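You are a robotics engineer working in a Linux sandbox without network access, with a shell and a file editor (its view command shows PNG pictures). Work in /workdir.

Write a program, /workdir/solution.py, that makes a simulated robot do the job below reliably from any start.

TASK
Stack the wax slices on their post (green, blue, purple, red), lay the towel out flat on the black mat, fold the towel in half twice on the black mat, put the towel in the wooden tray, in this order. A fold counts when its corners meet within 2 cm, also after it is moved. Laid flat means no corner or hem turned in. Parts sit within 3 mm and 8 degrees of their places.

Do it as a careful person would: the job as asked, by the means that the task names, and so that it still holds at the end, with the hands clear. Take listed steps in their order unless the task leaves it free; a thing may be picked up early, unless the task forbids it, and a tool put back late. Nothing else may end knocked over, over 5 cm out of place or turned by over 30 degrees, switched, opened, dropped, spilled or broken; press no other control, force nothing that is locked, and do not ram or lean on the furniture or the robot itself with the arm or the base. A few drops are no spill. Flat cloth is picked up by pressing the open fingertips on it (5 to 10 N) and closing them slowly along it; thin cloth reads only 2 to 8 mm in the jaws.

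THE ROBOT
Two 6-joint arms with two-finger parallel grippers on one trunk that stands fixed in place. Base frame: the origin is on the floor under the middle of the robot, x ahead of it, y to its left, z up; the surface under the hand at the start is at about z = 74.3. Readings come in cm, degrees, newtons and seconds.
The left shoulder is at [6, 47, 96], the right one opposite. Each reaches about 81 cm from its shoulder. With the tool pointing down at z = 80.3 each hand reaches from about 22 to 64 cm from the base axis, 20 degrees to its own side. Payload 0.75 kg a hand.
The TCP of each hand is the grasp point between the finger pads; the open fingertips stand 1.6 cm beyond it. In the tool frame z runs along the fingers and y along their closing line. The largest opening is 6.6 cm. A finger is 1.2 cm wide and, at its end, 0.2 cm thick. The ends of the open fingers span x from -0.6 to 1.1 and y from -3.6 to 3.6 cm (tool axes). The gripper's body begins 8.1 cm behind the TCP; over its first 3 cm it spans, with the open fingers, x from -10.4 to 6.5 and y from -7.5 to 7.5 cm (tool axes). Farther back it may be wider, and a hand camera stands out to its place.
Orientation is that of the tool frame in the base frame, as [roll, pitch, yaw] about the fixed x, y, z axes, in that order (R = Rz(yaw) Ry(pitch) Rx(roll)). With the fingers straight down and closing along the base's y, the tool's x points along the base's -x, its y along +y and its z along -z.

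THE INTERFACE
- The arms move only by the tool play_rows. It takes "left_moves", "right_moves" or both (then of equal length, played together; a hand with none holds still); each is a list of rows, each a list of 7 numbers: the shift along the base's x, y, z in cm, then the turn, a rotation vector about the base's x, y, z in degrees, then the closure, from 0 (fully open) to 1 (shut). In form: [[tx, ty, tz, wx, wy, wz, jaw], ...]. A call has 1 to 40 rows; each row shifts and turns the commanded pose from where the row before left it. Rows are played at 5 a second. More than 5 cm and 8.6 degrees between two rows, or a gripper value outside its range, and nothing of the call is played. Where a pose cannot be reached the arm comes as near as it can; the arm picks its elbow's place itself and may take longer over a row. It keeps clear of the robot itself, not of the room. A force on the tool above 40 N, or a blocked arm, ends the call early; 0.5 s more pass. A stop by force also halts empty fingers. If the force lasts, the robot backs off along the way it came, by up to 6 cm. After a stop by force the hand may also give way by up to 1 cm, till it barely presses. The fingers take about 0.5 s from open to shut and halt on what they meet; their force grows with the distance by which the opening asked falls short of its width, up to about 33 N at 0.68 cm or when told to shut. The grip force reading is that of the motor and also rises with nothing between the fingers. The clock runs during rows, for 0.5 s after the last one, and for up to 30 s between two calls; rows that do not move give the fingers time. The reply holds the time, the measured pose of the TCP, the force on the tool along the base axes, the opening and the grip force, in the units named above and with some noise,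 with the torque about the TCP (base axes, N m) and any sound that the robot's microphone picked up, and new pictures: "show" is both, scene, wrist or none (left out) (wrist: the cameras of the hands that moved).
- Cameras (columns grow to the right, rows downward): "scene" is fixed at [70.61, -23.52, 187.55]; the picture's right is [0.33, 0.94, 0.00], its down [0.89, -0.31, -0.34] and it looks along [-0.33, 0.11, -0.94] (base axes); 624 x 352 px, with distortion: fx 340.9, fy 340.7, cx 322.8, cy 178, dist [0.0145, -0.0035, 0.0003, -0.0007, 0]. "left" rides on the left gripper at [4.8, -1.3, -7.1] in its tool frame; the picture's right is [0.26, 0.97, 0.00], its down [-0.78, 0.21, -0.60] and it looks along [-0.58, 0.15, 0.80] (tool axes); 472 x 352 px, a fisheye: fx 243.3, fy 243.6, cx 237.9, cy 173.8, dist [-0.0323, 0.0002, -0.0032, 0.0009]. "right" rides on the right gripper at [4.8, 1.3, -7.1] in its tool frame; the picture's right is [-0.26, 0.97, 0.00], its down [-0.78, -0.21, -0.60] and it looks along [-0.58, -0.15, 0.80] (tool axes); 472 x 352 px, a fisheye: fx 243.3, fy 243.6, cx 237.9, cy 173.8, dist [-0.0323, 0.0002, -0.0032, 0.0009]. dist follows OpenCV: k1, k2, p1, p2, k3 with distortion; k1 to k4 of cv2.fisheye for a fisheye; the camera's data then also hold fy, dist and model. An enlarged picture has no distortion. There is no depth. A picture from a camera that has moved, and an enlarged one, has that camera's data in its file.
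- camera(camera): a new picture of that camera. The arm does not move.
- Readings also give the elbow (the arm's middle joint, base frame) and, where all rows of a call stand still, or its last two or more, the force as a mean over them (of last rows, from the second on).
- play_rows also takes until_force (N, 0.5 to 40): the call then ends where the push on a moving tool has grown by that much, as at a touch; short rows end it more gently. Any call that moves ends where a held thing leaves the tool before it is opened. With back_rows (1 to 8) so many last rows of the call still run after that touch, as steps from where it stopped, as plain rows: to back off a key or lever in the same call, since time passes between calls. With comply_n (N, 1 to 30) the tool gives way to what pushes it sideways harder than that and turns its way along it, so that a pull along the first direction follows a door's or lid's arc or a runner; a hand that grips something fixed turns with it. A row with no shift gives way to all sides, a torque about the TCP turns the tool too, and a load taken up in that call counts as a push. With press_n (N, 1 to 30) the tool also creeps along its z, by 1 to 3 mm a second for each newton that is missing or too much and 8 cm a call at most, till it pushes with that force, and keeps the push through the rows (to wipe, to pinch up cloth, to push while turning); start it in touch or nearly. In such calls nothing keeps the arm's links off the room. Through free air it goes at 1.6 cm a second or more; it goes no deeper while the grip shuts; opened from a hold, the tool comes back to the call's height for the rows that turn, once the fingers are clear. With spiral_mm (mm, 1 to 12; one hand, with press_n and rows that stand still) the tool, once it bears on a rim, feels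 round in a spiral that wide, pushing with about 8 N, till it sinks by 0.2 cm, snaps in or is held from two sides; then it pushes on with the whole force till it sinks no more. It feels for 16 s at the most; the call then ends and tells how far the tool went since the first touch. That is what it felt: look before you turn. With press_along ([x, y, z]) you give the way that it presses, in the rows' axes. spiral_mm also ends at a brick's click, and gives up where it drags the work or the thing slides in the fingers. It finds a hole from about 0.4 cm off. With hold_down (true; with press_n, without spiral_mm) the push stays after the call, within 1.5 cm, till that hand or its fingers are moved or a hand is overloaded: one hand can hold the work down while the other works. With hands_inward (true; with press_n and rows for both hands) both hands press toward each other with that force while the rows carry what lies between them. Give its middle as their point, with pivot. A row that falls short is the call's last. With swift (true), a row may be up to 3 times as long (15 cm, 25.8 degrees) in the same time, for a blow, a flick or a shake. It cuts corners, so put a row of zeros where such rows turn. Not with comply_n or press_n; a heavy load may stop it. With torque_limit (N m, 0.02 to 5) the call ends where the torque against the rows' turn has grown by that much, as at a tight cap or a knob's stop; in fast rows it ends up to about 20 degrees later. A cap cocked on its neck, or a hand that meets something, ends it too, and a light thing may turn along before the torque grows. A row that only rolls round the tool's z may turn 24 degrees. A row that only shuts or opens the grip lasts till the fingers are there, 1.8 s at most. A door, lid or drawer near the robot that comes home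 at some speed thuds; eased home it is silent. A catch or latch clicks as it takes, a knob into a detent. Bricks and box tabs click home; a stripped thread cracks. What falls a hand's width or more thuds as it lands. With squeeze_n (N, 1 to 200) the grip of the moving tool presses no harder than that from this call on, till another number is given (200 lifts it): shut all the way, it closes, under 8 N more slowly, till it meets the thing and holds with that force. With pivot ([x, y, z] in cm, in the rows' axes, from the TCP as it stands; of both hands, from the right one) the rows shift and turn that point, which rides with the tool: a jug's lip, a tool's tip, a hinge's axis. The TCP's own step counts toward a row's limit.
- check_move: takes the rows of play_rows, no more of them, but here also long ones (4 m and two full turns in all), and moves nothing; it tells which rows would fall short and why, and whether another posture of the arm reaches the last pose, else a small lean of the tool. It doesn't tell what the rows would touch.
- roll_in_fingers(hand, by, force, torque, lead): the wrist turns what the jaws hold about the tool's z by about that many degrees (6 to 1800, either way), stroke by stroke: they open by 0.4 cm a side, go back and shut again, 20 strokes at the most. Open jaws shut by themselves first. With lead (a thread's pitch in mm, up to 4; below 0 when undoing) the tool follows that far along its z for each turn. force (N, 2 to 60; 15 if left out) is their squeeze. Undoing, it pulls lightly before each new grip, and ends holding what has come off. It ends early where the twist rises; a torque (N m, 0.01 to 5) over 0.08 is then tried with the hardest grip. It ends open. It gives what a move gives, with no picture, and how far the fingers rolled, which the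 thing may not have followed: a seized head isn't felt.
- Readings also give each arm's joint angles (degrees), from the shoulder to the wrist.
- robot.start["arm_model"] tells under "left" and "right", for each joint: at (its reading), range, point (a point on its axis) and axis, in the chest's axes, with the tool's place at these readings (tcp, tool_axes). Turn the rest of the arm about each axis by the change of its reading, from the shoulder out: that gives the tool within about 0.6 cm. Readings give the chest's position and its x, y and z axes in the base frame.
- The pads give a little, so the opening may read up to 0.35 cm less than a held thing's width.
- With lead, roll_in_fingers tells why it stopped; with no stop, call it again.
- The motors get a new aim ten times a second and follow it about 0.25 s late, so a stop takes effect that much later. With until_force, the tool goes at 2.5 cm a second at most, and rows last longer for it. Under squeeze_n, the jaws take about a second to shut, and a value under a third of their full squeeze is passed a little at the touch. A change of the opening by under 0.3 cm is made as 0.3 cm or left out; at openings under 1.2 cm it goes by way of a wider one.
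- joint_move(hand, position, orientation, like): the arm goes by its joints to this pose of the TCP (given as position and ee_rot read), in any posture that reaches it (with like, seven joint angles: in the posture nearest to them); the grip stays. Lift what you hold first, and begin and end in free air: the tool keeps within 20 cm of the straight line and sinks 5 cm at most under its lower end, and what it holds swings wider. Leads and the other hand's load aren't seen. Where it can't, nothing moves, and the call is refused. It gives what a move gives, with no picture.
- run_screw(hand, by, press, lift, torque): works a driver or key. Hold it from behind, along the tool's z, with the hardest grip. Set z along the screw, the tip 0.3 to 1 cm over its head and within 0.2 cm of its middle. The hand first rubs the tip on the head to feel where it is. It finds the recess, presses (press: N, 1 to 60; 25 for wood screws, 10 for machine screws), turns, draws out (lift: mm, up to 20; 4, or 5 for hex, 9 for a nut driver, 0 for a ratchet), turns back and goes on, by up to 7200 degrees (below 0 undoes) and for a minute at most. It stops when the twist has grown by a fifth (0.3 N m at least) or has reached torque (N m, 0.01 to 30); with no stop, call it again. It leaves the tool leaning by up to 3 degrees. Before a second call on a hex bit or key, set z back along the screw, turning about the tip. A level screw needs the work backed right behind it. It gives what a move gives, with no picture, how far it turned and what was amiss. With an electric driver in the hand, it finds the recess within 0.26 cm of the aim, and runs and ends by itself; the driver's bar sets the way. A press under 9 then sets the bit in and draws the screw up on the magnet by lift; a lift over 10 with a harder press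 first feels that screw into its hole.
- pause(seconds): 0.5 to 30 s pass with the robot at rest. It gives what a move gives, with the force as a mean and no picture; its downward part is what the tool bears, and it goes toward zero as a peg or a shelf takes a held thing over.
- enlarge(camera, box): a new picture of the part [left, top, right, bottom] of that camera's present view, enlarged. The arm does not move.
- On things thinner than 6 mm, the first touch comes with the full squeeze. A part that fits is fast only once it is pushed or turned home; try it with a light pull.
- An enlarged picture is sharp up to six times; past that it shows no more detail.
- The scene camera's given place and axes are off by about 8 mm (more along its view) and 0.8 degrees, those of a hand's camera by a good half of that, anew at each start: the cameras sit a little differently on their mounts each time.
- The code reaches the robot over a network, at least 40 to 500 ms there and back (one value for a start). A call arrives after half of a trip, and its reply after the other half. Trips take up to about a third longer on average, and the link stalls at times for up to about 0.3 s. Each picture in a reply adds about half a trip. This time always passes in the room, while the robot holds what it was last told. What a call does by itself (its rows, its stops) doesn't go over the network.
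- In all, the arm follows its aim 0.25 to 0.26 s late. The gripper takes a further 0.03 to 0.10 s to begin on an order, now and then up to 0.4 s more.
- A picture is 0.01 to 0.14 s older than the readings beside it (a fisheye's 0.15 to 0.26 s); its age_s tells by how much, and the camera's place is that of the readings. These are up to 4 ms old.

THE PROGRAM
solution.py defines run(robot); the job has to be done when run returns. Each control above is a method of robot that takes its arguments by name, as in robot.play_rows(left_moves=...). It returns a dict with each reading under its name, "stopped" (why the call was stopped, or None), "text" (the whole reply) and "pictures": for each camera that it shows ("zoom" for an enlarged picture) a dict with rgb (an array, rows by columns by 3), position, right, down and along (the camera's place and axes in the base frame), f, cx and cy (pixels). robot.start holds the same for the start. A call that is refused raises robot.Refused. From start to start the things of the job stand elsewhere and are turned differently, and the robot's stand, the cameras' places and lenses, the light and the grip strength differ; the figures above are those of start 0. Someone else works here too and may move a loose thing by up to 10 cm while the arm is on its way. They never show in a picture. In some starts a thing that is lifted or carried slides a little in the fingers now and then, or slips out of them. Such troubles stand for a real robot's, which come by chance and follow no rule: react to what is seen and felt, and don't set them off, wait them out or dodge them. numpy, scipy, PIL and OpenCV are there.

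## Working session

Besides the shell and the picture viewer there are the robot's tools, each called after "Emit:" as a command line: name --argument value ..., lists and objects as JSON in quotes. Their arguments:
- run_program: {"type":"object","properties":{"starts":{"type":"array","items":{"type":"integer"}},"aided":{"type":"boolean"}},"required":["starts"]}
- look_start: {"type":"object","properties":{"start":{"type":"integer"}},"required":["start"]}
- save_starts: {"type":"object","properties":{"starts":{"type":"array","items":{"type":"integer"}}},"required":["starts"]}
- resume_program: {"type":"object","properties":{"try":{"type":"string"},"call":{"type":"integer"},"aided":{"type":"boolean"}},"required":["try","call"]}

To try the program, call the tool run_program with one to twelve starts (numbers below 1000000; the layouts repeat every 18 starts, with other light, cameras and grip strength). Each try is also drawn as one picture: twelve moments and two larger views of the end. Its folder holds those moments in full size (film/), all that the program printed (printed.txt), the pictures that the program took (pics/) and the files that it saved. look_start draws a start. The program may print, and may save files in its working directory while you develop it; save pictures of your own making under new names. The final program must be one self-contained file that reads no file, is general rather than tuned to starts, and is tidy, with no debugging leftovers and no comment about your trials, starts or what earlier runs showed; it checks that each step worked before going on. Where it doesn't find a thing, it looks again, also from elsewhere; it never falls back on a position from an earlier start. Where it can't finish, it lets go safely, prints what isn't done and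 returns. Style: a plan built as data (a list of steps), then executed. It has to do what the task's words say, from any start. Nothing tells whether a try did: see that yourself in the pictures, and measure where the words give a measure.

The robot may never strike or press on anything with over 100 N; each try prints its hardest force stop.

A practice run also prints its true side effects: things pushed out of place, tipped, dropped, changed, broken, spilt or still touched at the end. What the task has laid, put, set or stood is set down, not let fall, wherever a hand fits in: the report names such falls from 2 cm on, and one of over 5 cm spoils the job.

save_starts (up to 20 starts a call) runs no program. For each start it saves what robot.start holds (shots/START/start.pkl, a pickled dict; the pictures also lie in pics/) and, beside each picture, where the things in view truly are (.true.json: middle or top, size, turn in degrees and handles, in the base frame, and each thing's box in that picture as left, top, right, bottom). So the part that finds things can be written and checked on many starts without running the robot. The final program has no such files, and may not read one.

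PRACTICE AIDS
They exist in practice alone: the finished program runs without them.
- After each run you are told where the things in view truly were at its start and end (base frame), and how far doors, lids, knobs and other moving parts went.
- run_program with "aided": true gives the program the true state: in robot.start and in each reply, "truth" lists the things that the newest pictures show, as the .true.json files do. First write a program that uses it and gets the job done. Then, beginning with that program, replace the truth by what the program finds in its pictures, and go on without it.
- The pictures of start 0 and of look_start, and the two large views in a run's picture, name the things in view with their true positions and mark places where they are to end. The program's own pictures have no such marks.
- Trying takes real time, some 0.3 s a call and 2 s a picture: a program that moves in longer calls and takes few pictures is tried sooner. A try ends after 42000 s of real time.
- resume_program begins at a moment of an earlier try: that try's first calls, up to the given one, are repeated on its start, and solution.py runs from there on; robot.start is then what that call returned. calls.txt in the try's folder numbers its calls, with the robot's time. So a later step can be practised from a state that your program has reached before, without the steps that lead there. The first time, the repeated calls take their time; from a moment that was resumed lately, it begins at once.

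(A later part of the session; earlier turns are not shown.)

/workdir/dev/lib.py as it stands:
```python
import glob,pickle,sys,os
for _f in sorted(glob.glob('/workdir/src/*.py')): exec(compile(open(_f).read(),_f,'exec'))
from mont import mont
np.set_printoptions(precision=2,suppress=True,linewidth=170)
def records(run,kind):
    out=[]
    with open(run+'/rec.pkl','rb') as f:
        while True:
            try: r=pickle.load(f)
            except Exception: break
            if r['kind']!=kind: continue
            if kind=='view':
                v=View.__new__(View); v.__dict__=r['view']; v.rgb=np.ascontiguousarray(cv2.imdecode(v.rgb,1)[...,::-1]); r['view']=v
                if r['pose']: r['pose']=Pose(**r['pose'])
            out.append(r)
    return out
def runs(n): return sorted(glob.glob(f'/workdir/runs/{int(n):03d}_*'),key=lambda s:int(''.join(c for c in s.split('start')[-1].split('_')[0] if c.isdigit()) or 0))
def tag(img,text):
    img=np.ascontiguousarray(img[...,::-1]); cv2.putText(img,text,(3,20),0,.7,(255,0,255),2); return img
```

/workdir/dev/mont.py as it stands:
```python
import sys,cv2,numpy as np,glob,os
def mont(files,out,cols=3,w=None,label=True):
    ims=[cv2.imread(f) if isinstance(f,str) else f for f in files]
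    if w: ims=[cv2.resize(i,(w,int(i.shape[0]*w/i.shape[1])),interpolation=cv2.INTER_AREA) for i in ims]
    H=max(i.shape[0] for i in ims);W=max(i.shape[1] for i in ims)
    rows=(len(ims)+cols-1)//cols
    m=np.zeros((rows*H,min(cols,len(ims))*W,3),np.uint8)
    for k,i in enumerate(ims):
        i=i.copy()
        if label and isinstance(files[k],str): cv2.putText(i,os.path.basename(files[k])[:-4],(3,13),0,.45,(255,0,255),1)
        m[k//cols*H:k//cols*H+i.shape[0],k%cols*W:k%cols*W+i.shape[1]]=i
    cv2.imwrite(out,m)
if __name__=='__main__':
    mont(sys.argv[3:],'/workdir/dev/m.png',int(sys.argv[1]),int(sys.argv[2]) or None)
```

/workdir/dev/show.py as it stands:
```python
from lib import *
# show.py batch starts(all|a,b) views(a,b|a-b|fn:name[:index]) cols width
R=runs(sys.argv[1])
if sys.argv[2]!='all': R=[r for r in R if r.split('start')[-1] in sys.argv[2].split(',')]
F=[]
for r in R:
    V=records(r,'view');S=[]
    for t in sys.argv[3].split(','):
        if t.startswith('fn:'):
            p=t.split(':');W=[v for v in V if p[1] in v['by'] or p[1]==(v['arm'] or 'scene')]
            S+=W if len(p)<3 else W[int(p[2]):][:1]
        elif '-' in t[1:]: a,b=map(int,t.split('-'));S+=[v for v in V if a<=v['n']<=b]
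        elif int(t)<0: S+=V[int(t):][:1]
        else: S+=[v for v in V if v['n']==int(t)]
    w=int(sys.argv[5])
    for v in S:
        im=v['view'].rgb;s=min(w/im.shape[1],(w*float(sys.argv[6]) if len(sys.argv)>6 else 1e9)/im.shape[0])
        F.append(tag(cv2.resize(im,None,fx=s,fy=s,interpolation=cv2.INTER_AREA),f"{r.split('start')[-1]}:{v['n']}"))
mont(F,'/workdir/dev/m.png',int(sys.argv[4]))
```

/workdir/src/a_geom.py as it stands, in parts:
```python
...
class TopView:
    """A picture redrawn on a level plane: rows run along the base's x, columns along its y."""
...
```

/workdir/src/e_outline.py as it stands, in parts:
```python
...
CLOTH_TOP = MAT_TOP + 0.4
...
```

View /workdir/dev/m.png

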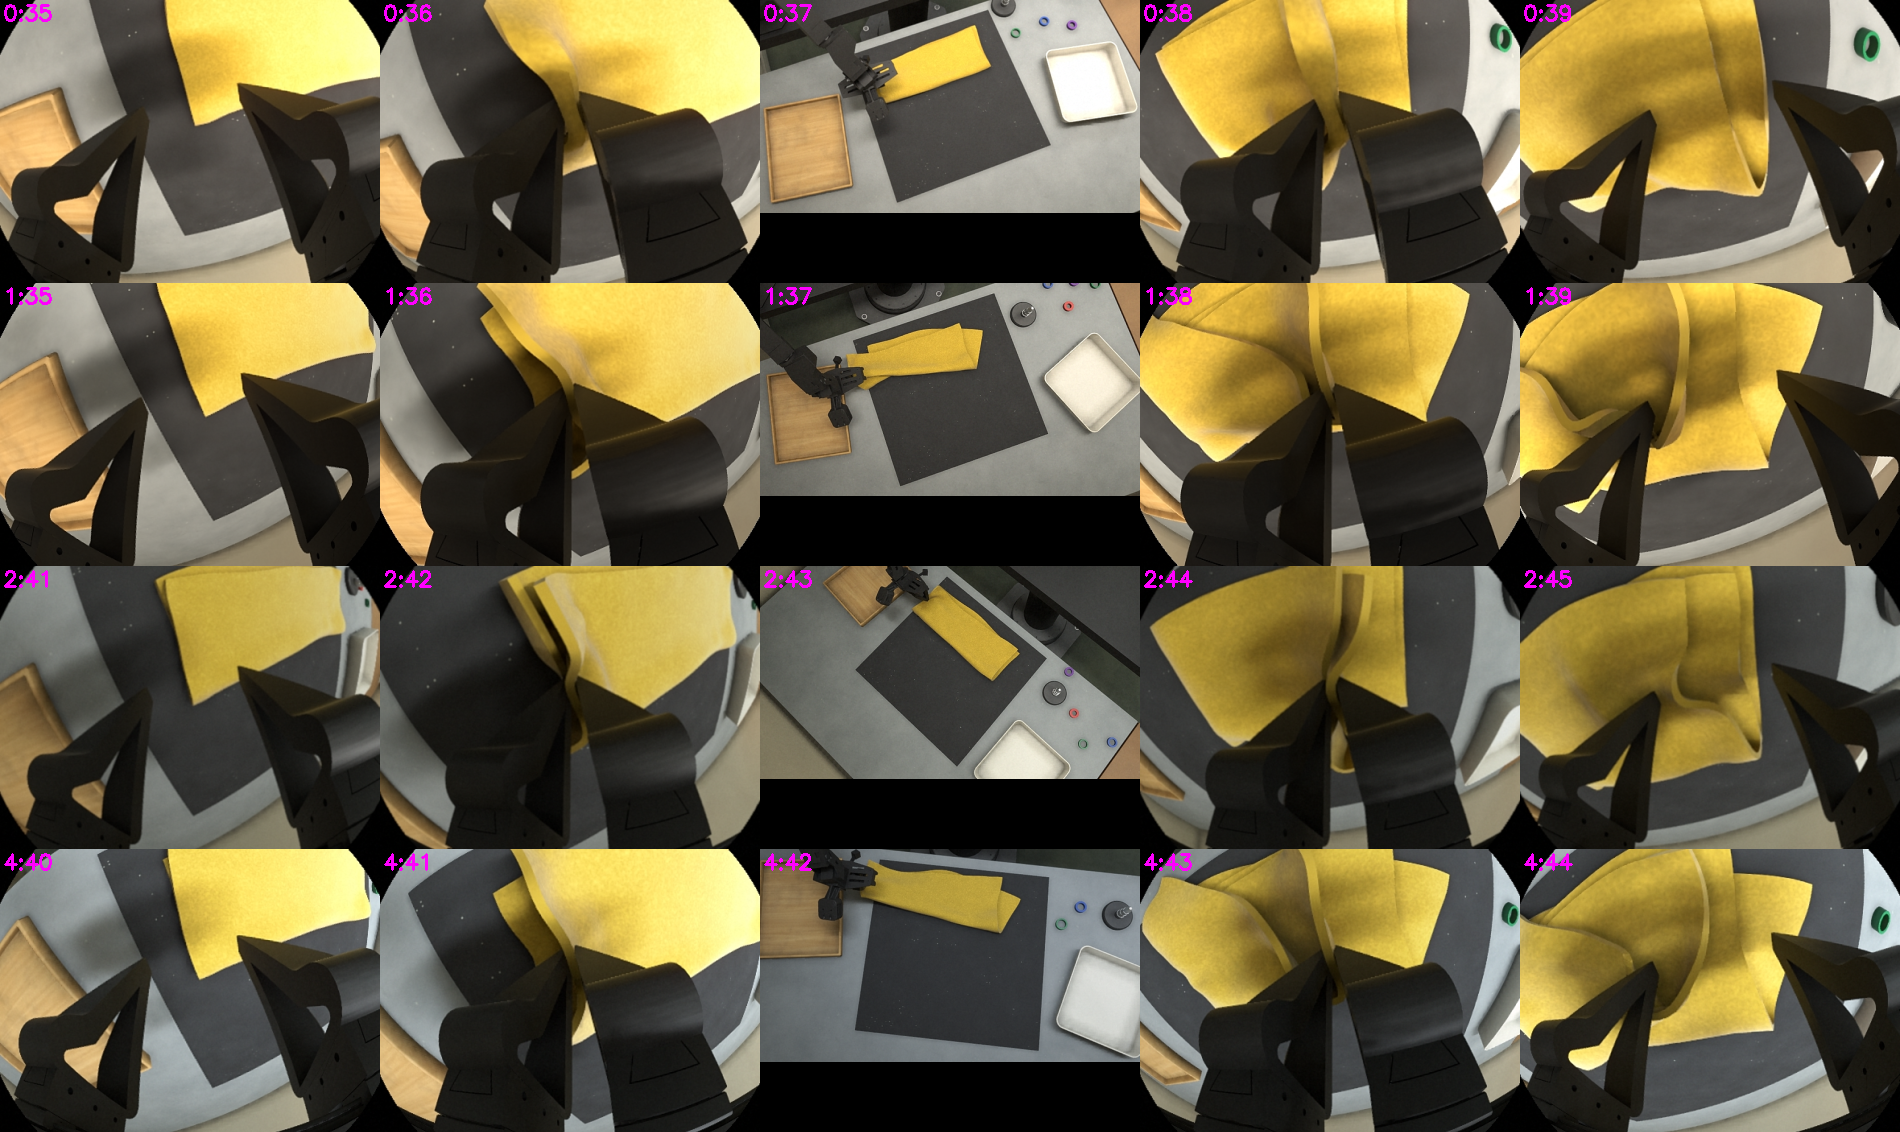

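```bash
cd /workdir; python3 dev/show.py 10 8,16,11,4 fn:first_fold,fn:second_fold:0 7 275 0.75; for s in 8 16; do grep -A32 "STEP first_fold" runs/010_start$s/log.txt | cut -c1-150; done
```

```text
STEP first_fold
  #66 t=115.3 rt=742 l n=15 at [58.07 18.47 83.  ] f=-42 l=13 err [ 0.74  0.55  0.32 -0.22 -0.54  1.59] F [ 0.7 -0.6  2.9] op 3.78 gf 0.0  
  #66 t=115.3 rt=742 r n=15 at [ 56.89 -17.2   83.17] f=48 l=8 err [ 0.85 -0.47  0.39  0.38 -0.19 -1.53] F [0.9 0.5 1.8] op 3.78 gf 0.0  
  #67 view 23 left [[58.8, 17.6, 75.6], [31.8, 18.2, 74.7], [30.0, -17.6, 74.6], [57.6, -16.6, 76.1]] 0.99 76.1
CORRECT left [59.36 17.64] [59.67 17.31]
  #68 view 24 right [[58.8, 17.6, 75.6], [31.8, 18.2, 74.7], [30.0, -17.6, 74.6], [57.6, -16.6, 76.1]] 0.99 76.1
CORRECT right [ 57.68 -16.64] [ 58.14 -17.02]
  #69 t=116.9 rt=748 l n=4 at [58.5  16.81 76.15] f=-43 l=11 err [-0.36  0.37 -0.49  0.31  0.9  -0.05] F [-11.6   6.7   2.6] op 3.78 gf 0.0  
  #69 t=116.9 rt=748 r n=4 at [ 56.8  -16.47  76.28] f=50 l=7 err [-0.42 -0.23 -0.37 -0.53  0.76  0.22] F [-10.7  -6.8   2.8] op 3.78 gf 0.1  
  #70 t=117.8 rt=754 l n=2 at [58.93 16.54 75.07] f=-43 l=12 err [ 0.09  0.09  0.82 -0.2  -0.26  0.09] F [-16.2  10.5  11.8] op 3.82 gf 0.5  
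  #70 t=117.8 rt=754 r n=2 at [ 57.29 -16.13  75.08] f=50 l=8 err [ 0.07  0.12  0.82  0.03 -0.13  0.48] F [-15.3 -10.6  11.7] op 3.82 gf 0.6  
HOLD [-2.05 -2.16]
HOLD [-2.3   2.12]
  #71 t=119.8 rt=777 l n=7 at [58.4  15.32 75.08] f=-44 l=13 err [ 0.34 -0.3   0.82 -0.6  -0.67 -0.29] F [ 5.4 -2.2  7.1] op 0.23 gf 33.0 {'press_n': 
  #71 t=119.8 rt=777 r n=7 at [ 56.77 -15.11  75.12] f=50 l=9 err [ 0.42  0.41  0.87  0.38 -0.56  0.51] F [6.9 4.1 7.3] op 0.31 gf 33.1 {'press_n': 5,
  #72 t=121.0 rt=789 l n=3 at [57.44 15.44 77.01] f=-44 l=11 err [-0.64 -0.17 -1.74  0.5   1.3  -0.72] F [ 2.2 -1.8 -4.8] op 0.23 gf 33.3  
  #72 t=121.0 rt=789 r n=3 at [ 56.03 -15.32  77.21] f=51 l=7 err [-0.33  0.18 -1.55 -0.75  1.35  0.81] F [ 0.6  0.3 -4.4] op 0.27 gf 33.2  
  #73 t=125.0 rt=828 l n=17 at [36.87 15.49 80.72] f=-142 l=4 err [ 0.42 -0.61  1.89 -1.74  3.06  0.51] F [ 5.3 -8.4 -2.9] op 0.2 gf 32.8  
  #73 t=125.0 rt=828 r n=17 at [ 35.21 -14.84  80.96] f=-222 l=4 err [ 0.51  0.59  2.11  2.34  2.41 -1.09] F [ 5.7  7.4 -2.3] op 0.27 gf 33.4  
  #74 view 25 left [[36.9, 15.8, 80.3], [32.6, 18.2, 74.7], [31.0, -17.6, 74.6], [35.0, -14.5, 82.2]] 0.44 82.2
TARGET [31.96 18.35] [32.54 18.05]
  #75 view 26 right [[36.9, 15.8, 80.3], [32.6, 18.2, 74.7], [31.0, -17.6, 74.6], [35.0, -14.5, 82.2]] 0.44 82.2
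TARGET [ 30.06 -17.72] [ 30.99 -17.31]
  #76 t=127.0 rt=854 l n=6 at [34.47 15.49 76.97] f=-143 l=2 err [ 0.31 -0.45  1.06 -1.39 -1.06 -0.49] F [ 1.6 -5.   3.6] op 0.2 gf 33.9  
  #76 t=127.0 rt=854 r n=6 at [ 32.97 -15.06  76.76] f=-220 l=1 err [ 0.22  0.05  0.87  1.29 -0.58  0.68] F [2.1 3.9 3.6] op 0.27 gf 32.9  
  #77 t=127.9 rt=864 l n=2 at [34.27 16.01 76.87] f=-143 l=1 err [ 0.11  0.08  0.17 -0.13 -0.57 -0.59] F [ 3.  -4.1 -1.8] op 6.59 gf 0.1  
  #77 t=127.9 rt=864 r n=2 at [ 32.49 -15.89  76.59] f=-220 l=1 err [-0.24 -0.79 -0.11 -0.7   0.31  0.65] F [ 0.4  0.7 -1.4] op 6.59 gf 0.0  
  #78 view 27 left [[36.1, 14.1, 76.6], [32.6, 18.2, 74.7], [31.0, -17.6, 74.6], [32.2, -15.3, 79.9]] 0.43 79.9
  #79 view 28 right [[36.1, 14.1, 76.6], [32.6, 18.2, 74.7], [31.0, -17.6, 74.6], [32.1, -15.3, 79.9]] 0.43 79.9
  #80 t=129.9 rt=881 l n=6 at [32.06 18.79 84.34] f=-143 l=1 err [-0.29  0.47 -0.36  0.71  0.29 -0.48] F [-0.4  1.4 -3.9] op 6.59 gf 0.1  
  #80 t=129.9 rt=881 r n=6 at [ 30.44 -18.2   84.22] f=-220 l=1 err [-0.32 -0.85 -0.48 -1.14  0.77  0.74] F [ 1.5  0.3 -3.3] op 6.59 gf 0.1  
  #81 t=135.5 rt=895 l n=25 at [ 28.99  60.58 100.44] f=30 l=2 err [-0.01 -0.41  0.47  0.71  2.19 -1.02] F [-4.5 -2.6 -3.8] op 6.59 gf 0.0  
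  #81 t=135.5 rt=895 r n=25 at [ 28.79 -42.24 100.06] f=14 l=2 err [-0.22 -0.25  0.06 -1.2   1.31  1.49] F [ 1.   1.4 -3.3] op 6.59 gf 0.0  
STEP first_fold
  #86 t=145.9 rt=924 l n=17 at [54.3   6.28 82.11] f=-37 l=30 err [ 0.58  0.48  0.33 -0.57 -0.19  1.34] F [ 0.8 -0.1  2. ] op 3.76 gf 0.0  
  #86 t=145.9 rt=924 r n=17 at [ 59.32 -30.65  83.23] f=48 l=1 err [ 0.76 -0.59  0.39  0.1  -0.62 -1.59] F [ 2.2 -0.3  2.8] op 3.81 gf 0.0  
  #87 view 28 left [[29.7, 3.5, 74.6], [57.2, 4.4, 75.4], [59.4, -30.3, 75.8], [32.4, -32.3, 75.4]] 1.0 75.8
CORRECT left [57.59  4.27] [58.65  3.43]
  #88 view 29 right [[29.7, 3.5, 74.6], [57.2, 4.4, 75.4], [59.4, -30.3, 75.8], [32.4, -32.3, 75.4]] 1.0 75.8
CORRECT right [ 59.49 -30.82] [ 59.6  -30.87]
  #89 t=147.6 rt=931 l n=5 at [57.62  2.94 75.9 ] f=-38 l=29 err [-0.29  0.46 -0.74  0.72  0.76  0.48] F [-8.3  6.9  2.5] op 3.76 gf 0.1  
  #89 t=147.6 rt=931 r n=5 at [ 58.63 -30.23  76.63] f=50 l=0 err [-0.06 -0.13 -0.02  0.12 -0.23  0.02] F [1.6 0.7 3.9] op 3.81 gf 0.0  
  #90 t=148.6 rt=935 l n=2 at [58.2   2.32 75.26] f=-39 l=31 err [ 0.31 -0.17  1.   -0.37 -0.56 -0.23] F [-13.2  12.7  10.2] op 3.76 gf 0.0  
  #90 t=148.6 rt=935 r n=2 at [ 58.61 -30.24  75.03] f=50 l=0 err [-0.07 -0.15  0.78 -0.05  0.24  0.13] F [-14.9  -5.7  14.3] op 3.84 gf 1.1  
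HOLD [-1.62 -2.6 ]
HOLD [-2.44  1.86]
  #91 t=150.6 rt=950 l n=7 at [57.61  1.28 75.28] f=-39 l=31 err [ 0.43 -0.32  1.02 -0.65 -1.22 -0.74] F [-10.    8.1   8.4] op 0.24 gf 32.9 {'press_n
  #91 t=150.6 rt=950 r n=7 at [ 58.14 -29.21  75.07] f=50 l=1 err [ 0.32  0.16  0.82  0.18 -0.5   0.57] F [9.1 2.9 6.6] op 0.26 gf 33.4 {'press_n': 5,
  #92 t=151.8 rt=959 l n=3 at [57.    1.76 76.69] f=-39 l=29 err [-0.21  0.18 -2.05  1.04  0.64 -0.53] F [ 4.6 -3.3 -4.5] op 0.24 gf 32.7  
  #92 t=151.8 rt=959 r n=3 at [ 57.17 -29.38  77.4 ] f=51 l=2 err [-0.65 -0.04 -1.37 -0.62  1.79  0.75] F [ 4.3  1.7 -4.7] op 0.24 gf 32.5  
  #93 t=156.0 rt=998 l n=18 at [34.48  0.73 80.07] f=-137 l=3 err [ 0.13 -0.66  1.29 -0.22  3.46  0.78] F [  7.7 -13.6  -3. ] op 0.24 gf 33.6  
  #93 t=156.0 rt=998 r n=18 at [ 37.15 -30.09  80.78] f=-225 l=3 err [ 0.54  0.54  1.92  2.16  1.88 -0.61] F [ 4.4  5.2 -2.1] op 0.24 gf 32.7  
  #94 view 30 left [[30.2, 3.5, 74.6], [35.0, 1.3, 81.1], [37.3, -29.8, 82.0], [32.9, -32.4, 75.3]] 0.45 82.0
TARGET [29.66  3.55] [30.14  3.25]
  #95 view 31 right [[30.2, 3.5, 74.6], [35.0, 1.3, 81.1], [37.3, -29.8, 82.0], [32.9, -32.4, 75.3]] 0.45 82.0
TARGET [ 31.79 -32.78] [ 32.31 -32.53]
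  #96 t=157.9 rt=1021 l n=6 at [31.92  1.02 76.73] f=-139 l=1 err [ 0.18  0.01  0.82 -1.11  0.05 -0.6 ] F [  6.2 -11.5  -0.8] op 0.26 gf 33.2  
  #96 t=157.9 rt=1021 r n=6 at [ 34.53 -30.09  76.64] f=-224 l=1 err [ 0.17  0.57  0.74  0.63 -0.76  0.55] F [1.  3.5 4.2] op 0.24 gf 32.8  
  #97 t=158.9 rt=1030 l n=2 at [31.7   1.81 76.6 ] f=-139 l=1 err [-0.06  0.8  -0.09  0.73  0.5  -0.79] F [ 3.  -4.3 -5. ] op 6.56 gf 0.1  
  #97 t=158.9 rt=1030 r n=2 at [ 34.19 -30.68  76.64] f=-224 l=1 err [-0.16 -0.02 -0.06 -0.5   0.07  0.64] F [ 4.4  2.8 -4.2] op 6.56 gf 0.1  
  #98 view 32 left [[30.2, 3.6, 74.6], [34.0, 2.4, 75.8], [34.0, -29.9, 80.0], [33.0, -32.4, 75.4]] 0.44 80.0
  #99 view 33 right [[30.2, 3.6, 74.6], [34.0, 2.4, 75.8], [34.0, -29.9, 80.0], [33.0, -32.4, 75.4]] 0.44 80.0
  #100 t=160.9 rt=1044 l n=6 at [29.93  3.84 84.44] f=-139 l=1 err [ 0.18  0.6  -0.25  0.65  0.43 -0.76] F [ 0.3 -0.5 -4.6] op 6.56 gf 0.0  
  #100 t=160.9 rt=1044 r n=6 at [ 31.67 -33.01  84.35] f=-224 l=1 err [-0.57 -0.23 -0.35 -0.54  0.71  0.77] F [ 0.4 -0.6 -3.2] op 6.56 gf 0.0  
  #101 t=166.4 rt=1054 l n=24 at [ 29.04  60.74 101.5 ] f=30 l=2 err [ 0.06 -0.25  1.48  1.25  1.33 -1.42] F [-5.  -2.8 -2.9] op 6.56 gf 0.1  
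  #101 t=166.4 rt=1054 r n=24 at [ 28.8  -41.9   99.89] f=13 l=2 err [-0.17  0.1  -0.15 -1.27  2.11  0.87] F [-0.6 -0.2 -3.5] op 6.56 gf 0.1  
```

View /workdir/dev/m.png

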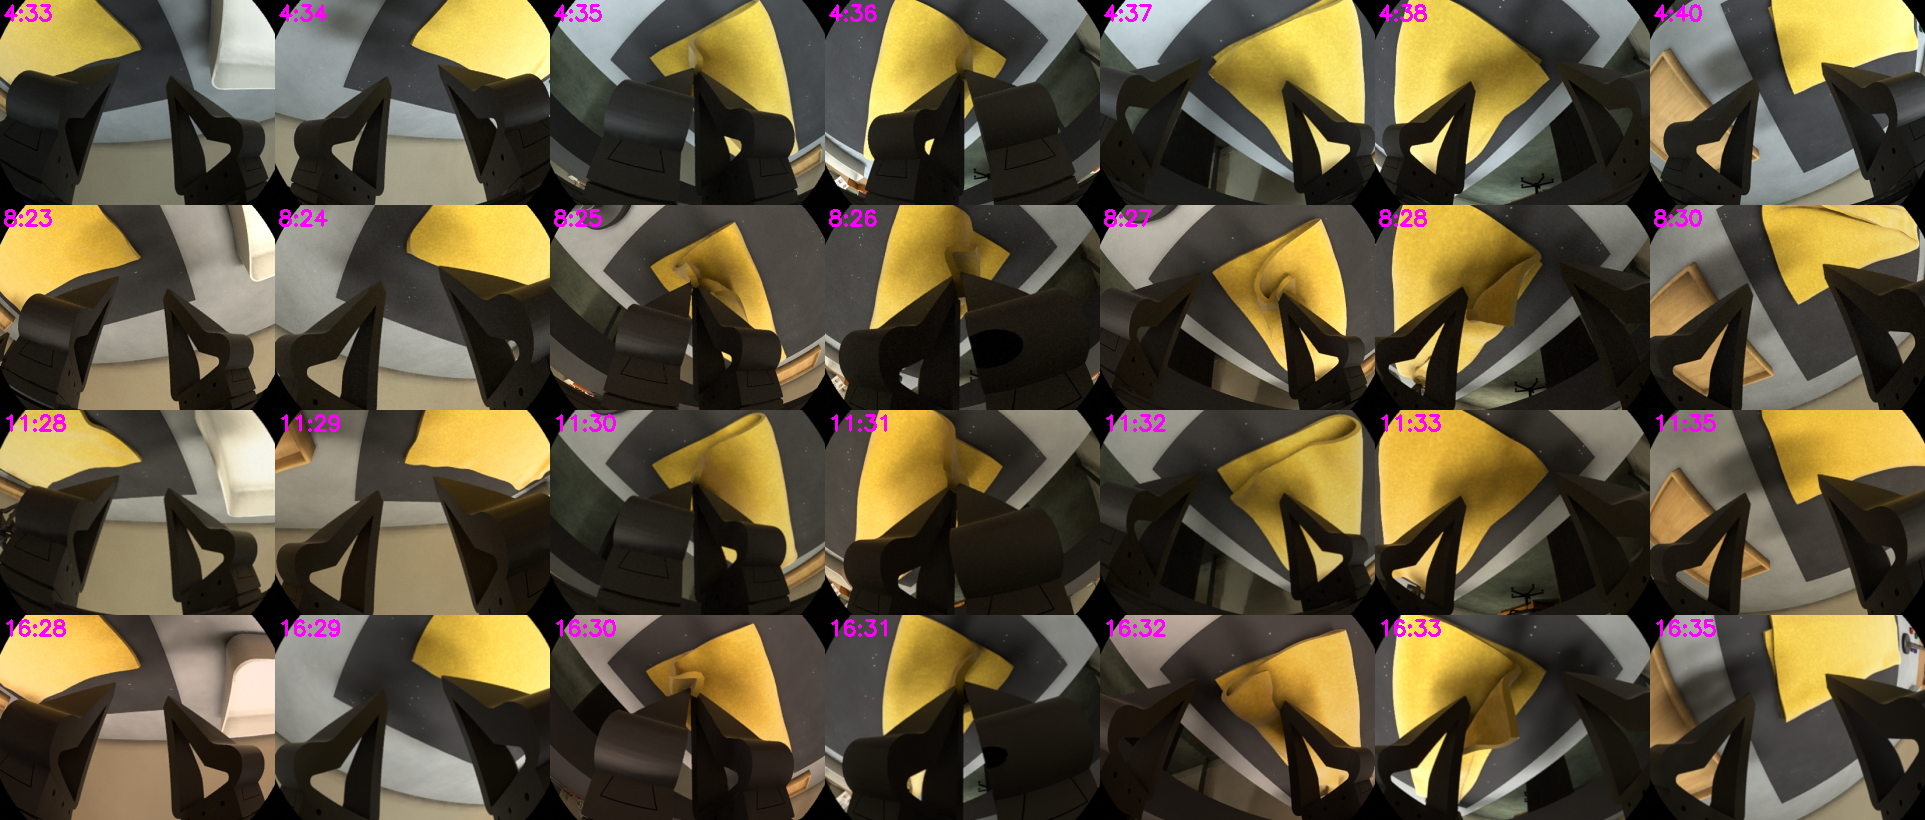

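```bash
cd /workdir; for s in 0 2 3 6 9; do echo == $s; sed -n '/STEP second_fold/,$p' runs/010_start$s/log.txt | grep -E "view|DRAG|TARGET|HOLD" | cut -c1-130; done; python3 dev/show.py 10 0,2,3,6 fn:put_in_tray 5 380 0.75; pip list 2>/dev/null | head -30
```

```text
== 0
  #101 view 35 right [[30.2, 15.3, 74.6], [30.7, 14.6, 75.4], [32.3, -20.6, 75.5], [32.3, -20.6, 74.6]] 0.51 76.0
HOLD [-0.23  3.79]
  #106 view 36 right [[30.2, 15.3, 74.6], [30.7, 13.7, 75.4], [32.0, -20.4, 77.8], [31.9, -20.1, 76.5]] 0.49 79.1
DRAG 7
  #108 view 37 scene [[30.3, 11.4, 74.6], [30.9, 9.7, 75.4], [33.0, -24.9, 79.1], [32.7, -24.2, 77.7]] 0.49 80.4
  #110 view 38 right [[30.3, 11.2, 74.6], [30.9, 9.5, 75.4], [31.8, 3.3, 80.9], [31.8, 3.5, 79.5]] 0.28 82.7
TARGET [37.37 11.59] [37.4  11.11]
  #113 view 39 right [[30.3, 11.2, 74.6], [30.9, 9.6, 75.3], [31.5, 10.4, 76.2], [31.3, 8.0, 76.4]] 0.27 79.6
  #116 view 40 scene [[30.3, 11.2, 74.6], [30.9, 9.6, 75.3], [31.5, 10.4, 76.2], [31.3, 8.0, 76.4]] 0.27 79.6
  #117 view 41 scene [[30.3, 11.2, 74.6], [30.9, 9.6, 75.3], [31.5, 10.4, 76.2], [31.3, 8.0, 76.4]] 0.27 79.6
  #119 view 42 right [[30.3, 11.2, 74.6], [30.9, 9.6, 75.3], [31.5, 10.4, 76.2], [31.3, 8.0, 76.4]] 0.27 79.6
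HOLD [-0.21  3.82]
  #124 view 43 right [[30.3, 11.2, 74.6], [30.9, 9.6, 75.2], [31.5, 10.5, 76.1], [31.1, 7.9, 76.4]] 0.23 79.7
  #126 view 44 right [[38.0, 4.6, 77.3], [38.9, 6.4, 79.5], [41.9, 6.5, 80.0], [39.1, 7.6, 82.7]] 0.13 100.6
  #129 view 45 right [[59.9, -38.6, 74.8], [58.6, -39.5, 75.4], [59.4, -42.2, 76.1], [56.3, -40.1, 76.4]] 0.26 82.2
  #132 view 46 right [[59.9, -38.6, 74.8], [58.6, -39.5, 75.4], [59.4, -42.2, 76.1], [56.4, -40.1, 76.4]] 0.28 79.7
  #135 view 47 scene [[59.9, -38.6, 74.8], [58.6, -39.5, 75.4], [59.4, -42.2, 76.1], [56.4, -40.1, 76.4]] 0.28 79.7
== 2
  #124 view 41 right [[36.7, 15.4, 76.1], [36.8, 15.1, 74.6], [36.8, -20.7, 74.9], [37.0, -20.0, 75.5]] 0.53 76.4
HOLD [-0.13  4.02]
  #129 view 42 right [[36.7, 15.4, 76.1], [36.8, 15.1, 74.6], [36.9, -17.9, 78.6], [37.7, -17.4, 80.3]] 0.49 80.4
DRAG 9
  #131 view 43 scene [[35.8, 8.5, 75.8], [36.3, 9.7, 74.6], [37.1, -25.1, 79.9], [38.0, -24.2, 82.4]] 0.49 82.4
  #133 view 44 right [[35.8, 8.3, 75.8], [36.3, 9.4, 74.6], [37.1, 4.1, 79.6], [37.7, 5.0, 80.7]] 0.28 81.6
TARGET [43.05  9.03] [43.05  8.62]
  #136 view 45 right [[35.8, 8.2, 75.3], [36.3, 9.4, 74.6], [36.6, 5.8, 76.4], [36.9, 8.1, 75.9]] 0.28 78.8
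  #139 view 46 scene [[35.7, 8.3, 75.2], [36.3, 9.4, 74.6], [36.1, 5.8, 76.4], [36.6, 8.1, 75.9]] 0.28 78.7
  #140 view 47 scene [[35.7, 8.3, 75.2], [36.3, 9.4, 74.6], [36.1, 5.8, 76.4], [36.6, 8.1, 75.9]] 0.28 78.7
  #142 view 48 right [[35.7, 8.3, 75.2], [36.3, 9.4, 74.6], [36.1, 5.8, 76.4], [36.6, 8.1, 75.9]] 0.28 78.7
HOLD [0.14 3.92]
  #147 view 49 right [[35.7, 8.3, 75.2], [36.3, 9.4, 74.6], [35.8, 5.7, 76.4], [36.5, 8.0, 75.9]] 0.25 79.5
  #149 view 50 right [[41.8, 5.5, 78.8], [41.1, 3.0, 78.3], [40.5, 7.8, 82.9], [42.4, 5.5, 80.0]] 0.12 99.6
  #152 view 51 right [[62.2, -37.8, 75.5], [62.6, -38.3, 74.8], [58.3, -36.8, 76.2], [62.1, -39.3, 76.0]] 0.26 81.0
  #155 view 52 right [[62.1, -37.8, 75.5], [62.5, -38.3, 74.8], [58.4, -36.7, 76.1], [62.0, -39.3, 76.0]] 0.28 78.9
  #158 view 53 scene [[62.1, -37.8, 75.5], [62.5, -38.3, 74.8], [58.4, -36.7, 76.1], [62.0, -39.3, 76.0]] 0.28 78.9
== 3
  #118 view 40 right [[31.2, 11.2, 74.6], [29.6, 10.6, 74.9], [31.7, -24.2, 75.9], [30.7, -24.8, 74.6]] 0.51 77.5
HOLD [-0.29  3.61]
  #123 view 41 right [[31.2, 11.2, 74.6], [29.8, 10.2, 75.0], [29.7, -22.9, 79.4], [31.6, -23.6, 77.8]] 0.49 80.3
DRAG 1
  #125 view 42 scene [[31.2, 11.2, 74.6], [29.8, 10.2, 75.0], [30.1, -22.6, 80.3], [31.7, -23.3, 78.8]] 0.48 80.8
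  #127 view 43 right [[31.2, 11.2, 74.6], [29.8, 10.2, 75.0], [31.0, 4.1, 81.2], [33.0, 2.8, 81.7]] 0.29 83.6
TARGET [37.22 10.81] [37.21 10.01]
  #130 view 44 right [[31.2, 11.2, 74.6], [29.6, 10.1, 74.7], [31.1, 8.2, 76.8], [31.7, 6.1, 77.8]] 0.27 79.5
  #133 view 45 scene [[31.2, 11.2, 74.6], [29.5, 10.1, 74.7], [30.9, 8.2, 77.0], [31.3, 6.0, 77.9]] 0.27 79.6
  #134 view 46 scene [[31.2, 11.2, 74.6], [29.5, 10.1, 74.7], [30.9, 8.2, 77.0], [31.3, 6.0, 77.9]] 0.27 79.6
  #136 view 47 right [[31.2, 11.2, 74.6], [29.5, 10.1, 74.7], [30.9, 8.2, 77.0], [31.3, 6.0, 77.9]] 0.27 79.6
HOLD [0.24 3.96]
  #141 view 48 right [[31.2, 11.2, 74.6], [29.4, 10.2, 74.6], [30.7, 8.5, 77.0], [31.1, 6.3, 77.8]] 0.25 80.5
  #143 view 49 right [[36.4, 5.5, 76.9], [34.5, 6.2, 78.3], [36.3, 7.4, 80.9], [35.8, 8.7, 84.9]] 0.11 99.9
  #145 view 50 right [[48.9, -36.1, 74.9], [48.3, -36.2, 76.5], [47.5, -38.7, 76.1], [44.9, -40.1, 77.5]] 0.26 82.3
  #148 view 51 right [[48.1, -36.3, 74.8], [47.6, -36.4, 76.1], [46.8, -39.2, 76.2], [44.0, -40.6, 77.5]] 0.29 79.1
  #151 view 52 scene [[48.1, -36.3, 74.8], [47.6, -36.4, 76.1], [46.8, -39.2, 76.2], [44.0, -40.6, 77.5]] 0.29 79.1
== 6
  #84 view 30 right [[30.3, 15.1, 74.7], [29.0, 14.0, 74.6], [31.2, -20.4, 75.2], [31.8, -20.8, 74.6]] 0.52 76.3
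HOLD [-0.43  3.64]
  #89 view 31 right [[30.3, 15.1, 74.7], [29.0, 14.0, 74.6], [31.7, -19.6, 77.8], [32.5, -19.7, 77.6]] 0.49 79.8
DRAG 4
  #91 view 32 scene [[30.0, 14.0, 74.7], [29.0, 12.8, 74.7], [31.9, -22.1, 78.2], [32.5, -21.8, 77.6]] 0.5 80.1
  #93 view 33 right [[30.1, 13.7, 74.7], [29.0, 12.5, 74.7], [30.0, 6.8, 79.7], [30.7, 6.1, 79.5]] 0.3 83.2
TARGET [35.74 12.95] [35.72 13.29]
  #96 view 34 right [[30.1, 13.7, 74.7], [29.1, 12.6, 74.8], [29.3, 11.1, 76.1], [30.3, 9.4, 76.5]] 0.27 78.7
  #99 view 35 scene [[30.0, 13.7, 74.7], [29.1, 12.6, 74.8], [29.2, 11.2, 76.1], [29.9, 9.8, 76.5]] 0.27 79.3
  #100 view 36 scene [[30.0, 13.7, 74.7], [29.1, 12.6, 74.8], [29.2, 11.2, 76.1], [29.9, 9.8, 76.5]] 0.27 79.3
  #102 view 37 right [[30.0, 13.7, 74.7], [29.1, 12.6, 74.8], [29.2, 11.2, 76.1], [29.9, 9.8, 76.5]] 0.27 79.3
HOLD [-0.29  3.86]
  #107 view 38 right [[30.0, 13.7, 74.7], [29.1, 12.6, 74.8], [29.2, 11.2, 76.1], [29.9, 9.8, 76.5]] 0.24 80.2
  #109 view 39 right [[37.6, 10.9, 77.3], [36.9, 11.5, 78.1], [38.9, 11.9, 81.1], [37.2, 12.9, 83.3]] 0.14 99.8
  #111 view 40 right [[49.0, -32.1, 77.4], [56.3, -33.4, 74.9], [55.7, -36.1, 75.8], [54.4, -36.0, 76.7]] 0.26 82.2
  #114 view 41 right [[49.0, -32.2, 77.3], [56.4, -33.4, 74.9], [55.7, -36.1, 75.7], [54.5, -36.0, 76.6]] 0.29 78.4
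  #117 view 42 scene [[49.0, -32.2, 77.3], [56.4, -33.4, 74.9], [55.7, -36.1, 75.7], [54.5, -36.0, 76.6]] 0.29 78.4
== 9
  #125 view 41 right [[31.2, 11.0, 74.6], [30.0, 9.9, 74.7], [29.6, -24.6, 76.1], [31.2, -24.8, 75.0]] 0.51 76.4
HOLD [-0.21  3.77]
  #130 view 42 right [[31.2, 11.0, 74.6], [30.0, 9.9, 74.7], [30.0, -22.7, 79.2], [31.6, -22.9, 78.4]] 0.48 79.5
DRAG 1
  #132 view 43 scene [[31.2, 11.0, 74.6], [30.0, 9.9, 74.7], [29.9, -22.6, 79.5], [31.5, -22.9, 78.7]] 0.48 79.9
  #134 view 44 right [[31.2, 11.0, 74.6], [30.0, 9.9, 74.7], [30.7, 4.4, 80.5], [29.2, -11.5, 74.6]] 0.32 80.9
TARGET [36.8  10.54] [36.8  10.78]
  #137 view 45 right [[31.3, 11.1, 74.6], [30.3, 10.3, 74.8], [30.8, 7.1, 75.9], [29.7, -10.2, 74.8]] 0.31 79.0
  #140 view 46 scene [[31.3, 11.1, 74.6], [30.3, 10.5, 74.7], [30.5, 7.6, 75.8], [29.7, -10.2, 74.8]] 0.31 79.0
  #141 view 47 scene [[31.3, 11.1, 74.6], [30.3, 10.5, 74.7], [30.5, 7.6, 75.8], [29.7, -10.2, 74.8]] 0.31 79.0
  #143 view 48 right [[31.3, 11.1, 74.6], [30.3, 10.5, 74.7], [30.5, 7.6, 75.8], [29.7, -10.2, 74.8]] 0.31 79.0
HOLD [-0.42  3.87]
  #148 view 49 right [[31.3, 11.1, 74.6], [30.3, 10.5, 74.7], [30.5, 7.7, 75.8], [30.6, -10.2, 75.1]] 0.29 80.3
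  #150 view 50 right [[33.5, 6.5, 74.6], [32.8, 8.5, 74.6], [36.6, 8.5, 74.8], [28.3, 3.3, 88.3]] 0.11 97.8
  #153 view 51 right [[60.1, -39.6, 77.1], [56.8, -38.9, 75.6], [62.5, -44.6, 77.2], [50.8, -40.8, 76.9]] 0.23 81.5
  #156 view 52 right [[60.1, -39.7, 77.1], [56.8, -39.0, 75.5], [62.5, -44.5, 77.3], [50.9, -40.7, 77.5]] 0.24 81.2
  #159 view 53 scene [[60.1, -39.7, 77.1], [56.8, -39.0, 75.5], [62.5, -44.5, 77.3], [50.9, -40.7, 77.5]] 0.24 81.2
```

View /workdir/dev/m.png

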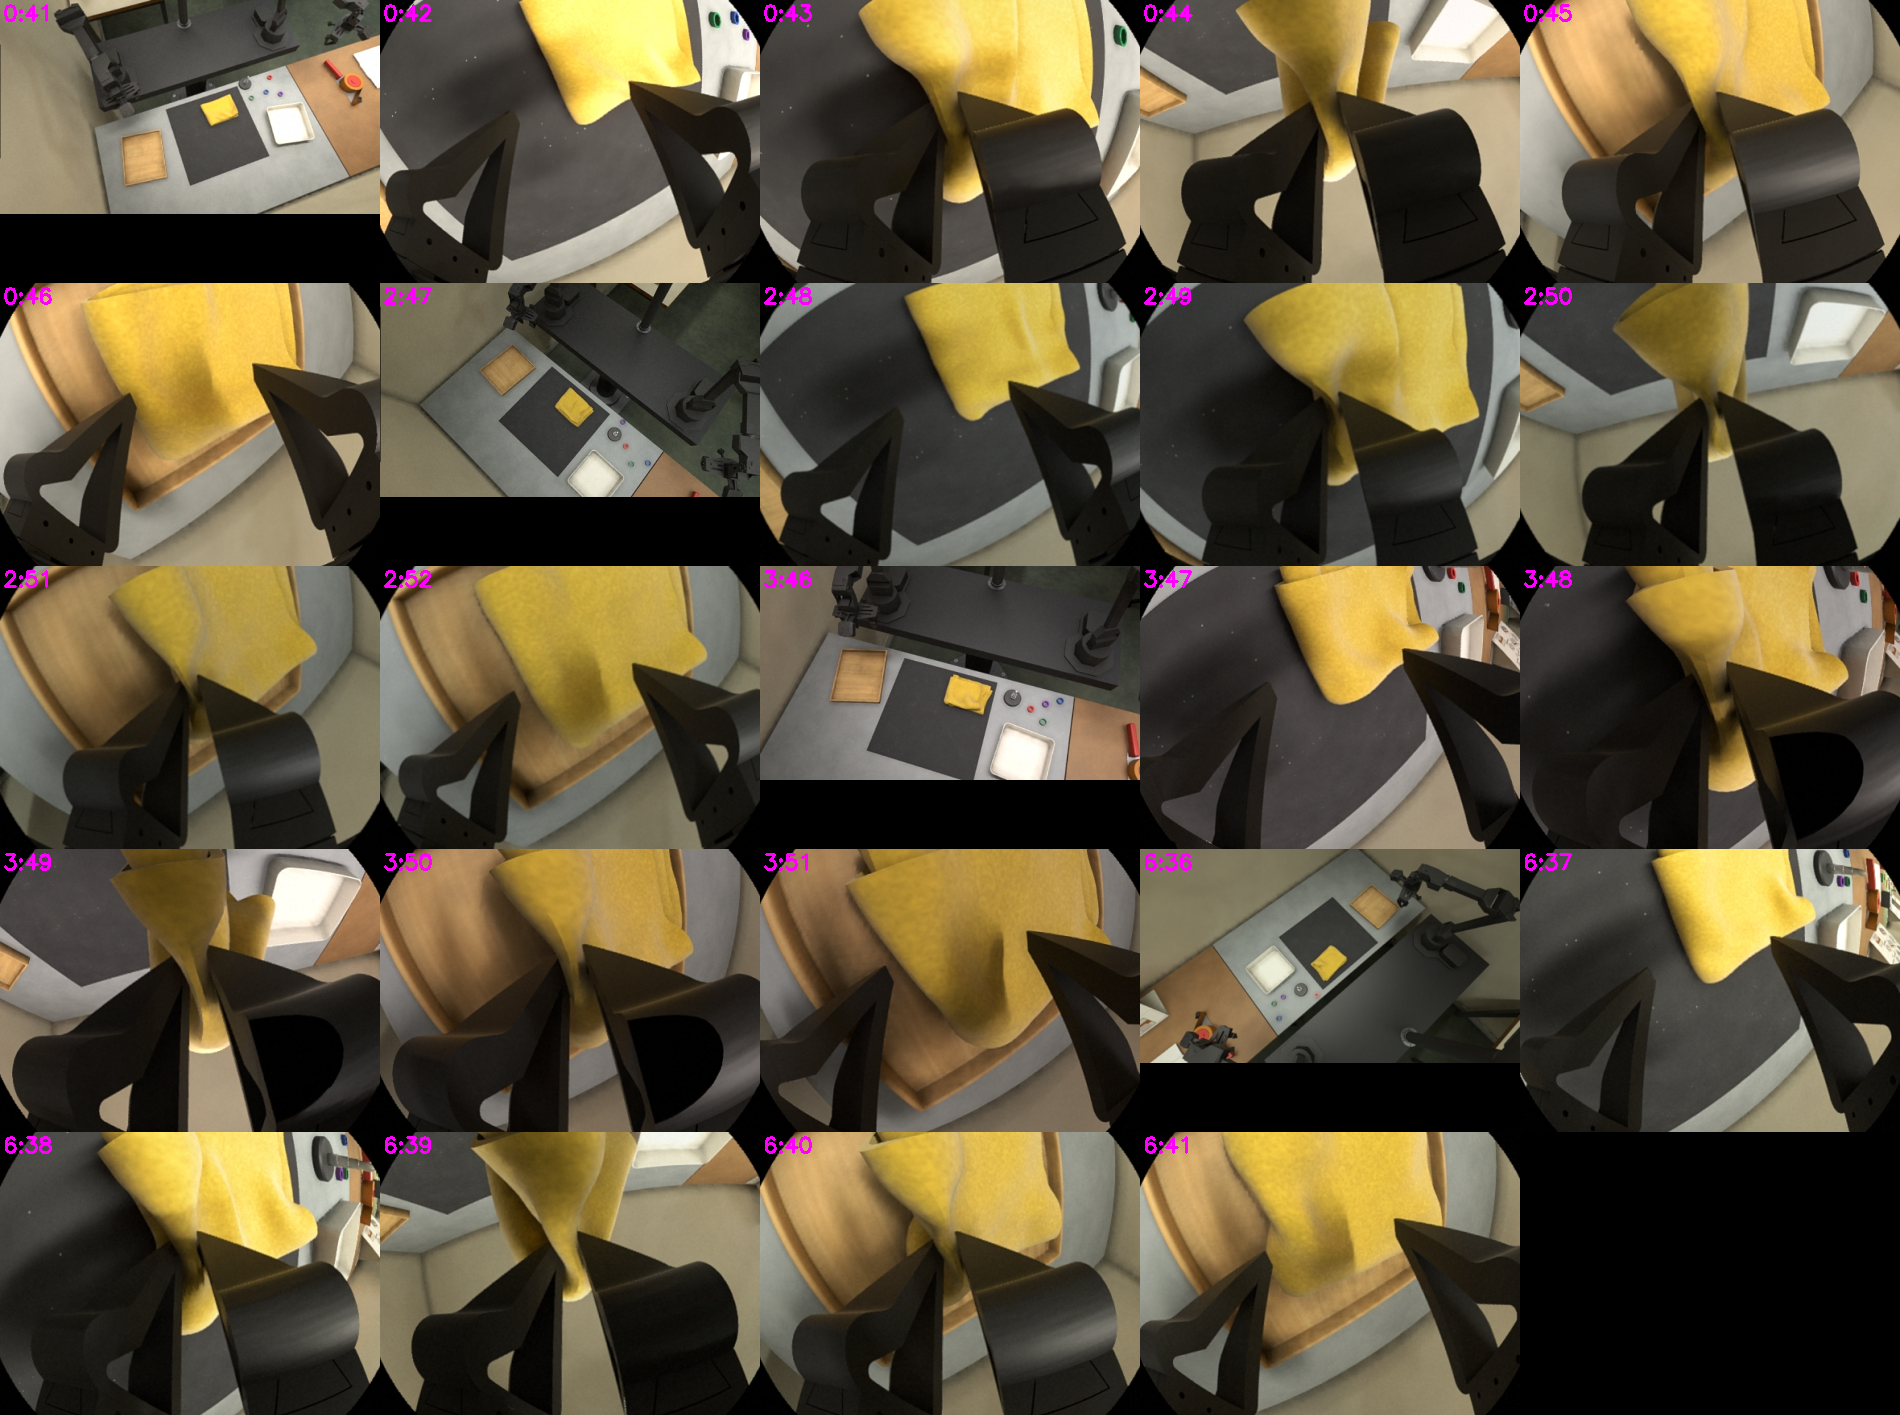

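```bash
cd /workdir; cat > dev/lays.py <<'E'
from lib import *
F=[]
for r in runs(sys.argv[1]):
    V=[v for v in records(r,'view') if v['by'][:2]==['look_at_mat','lay_flat']][int(sys.argv[2]):]
    for v in V:
        m=np.array(v['truth']['black mat']['top']); t=TopView(v['view'],m-26,m+26,CLOTH_TOP,0.26)
        F.append(tag(t.rgb[::-1,::-1],f"{r.split('start')[-1]}:{v['n']} {v['truth']['towel']['lies_open']}"))
mont(F,'/workdir/dev/m.png',9)
E
cd dev; python3 lays.py 10 2
```

```text
(no output)
```

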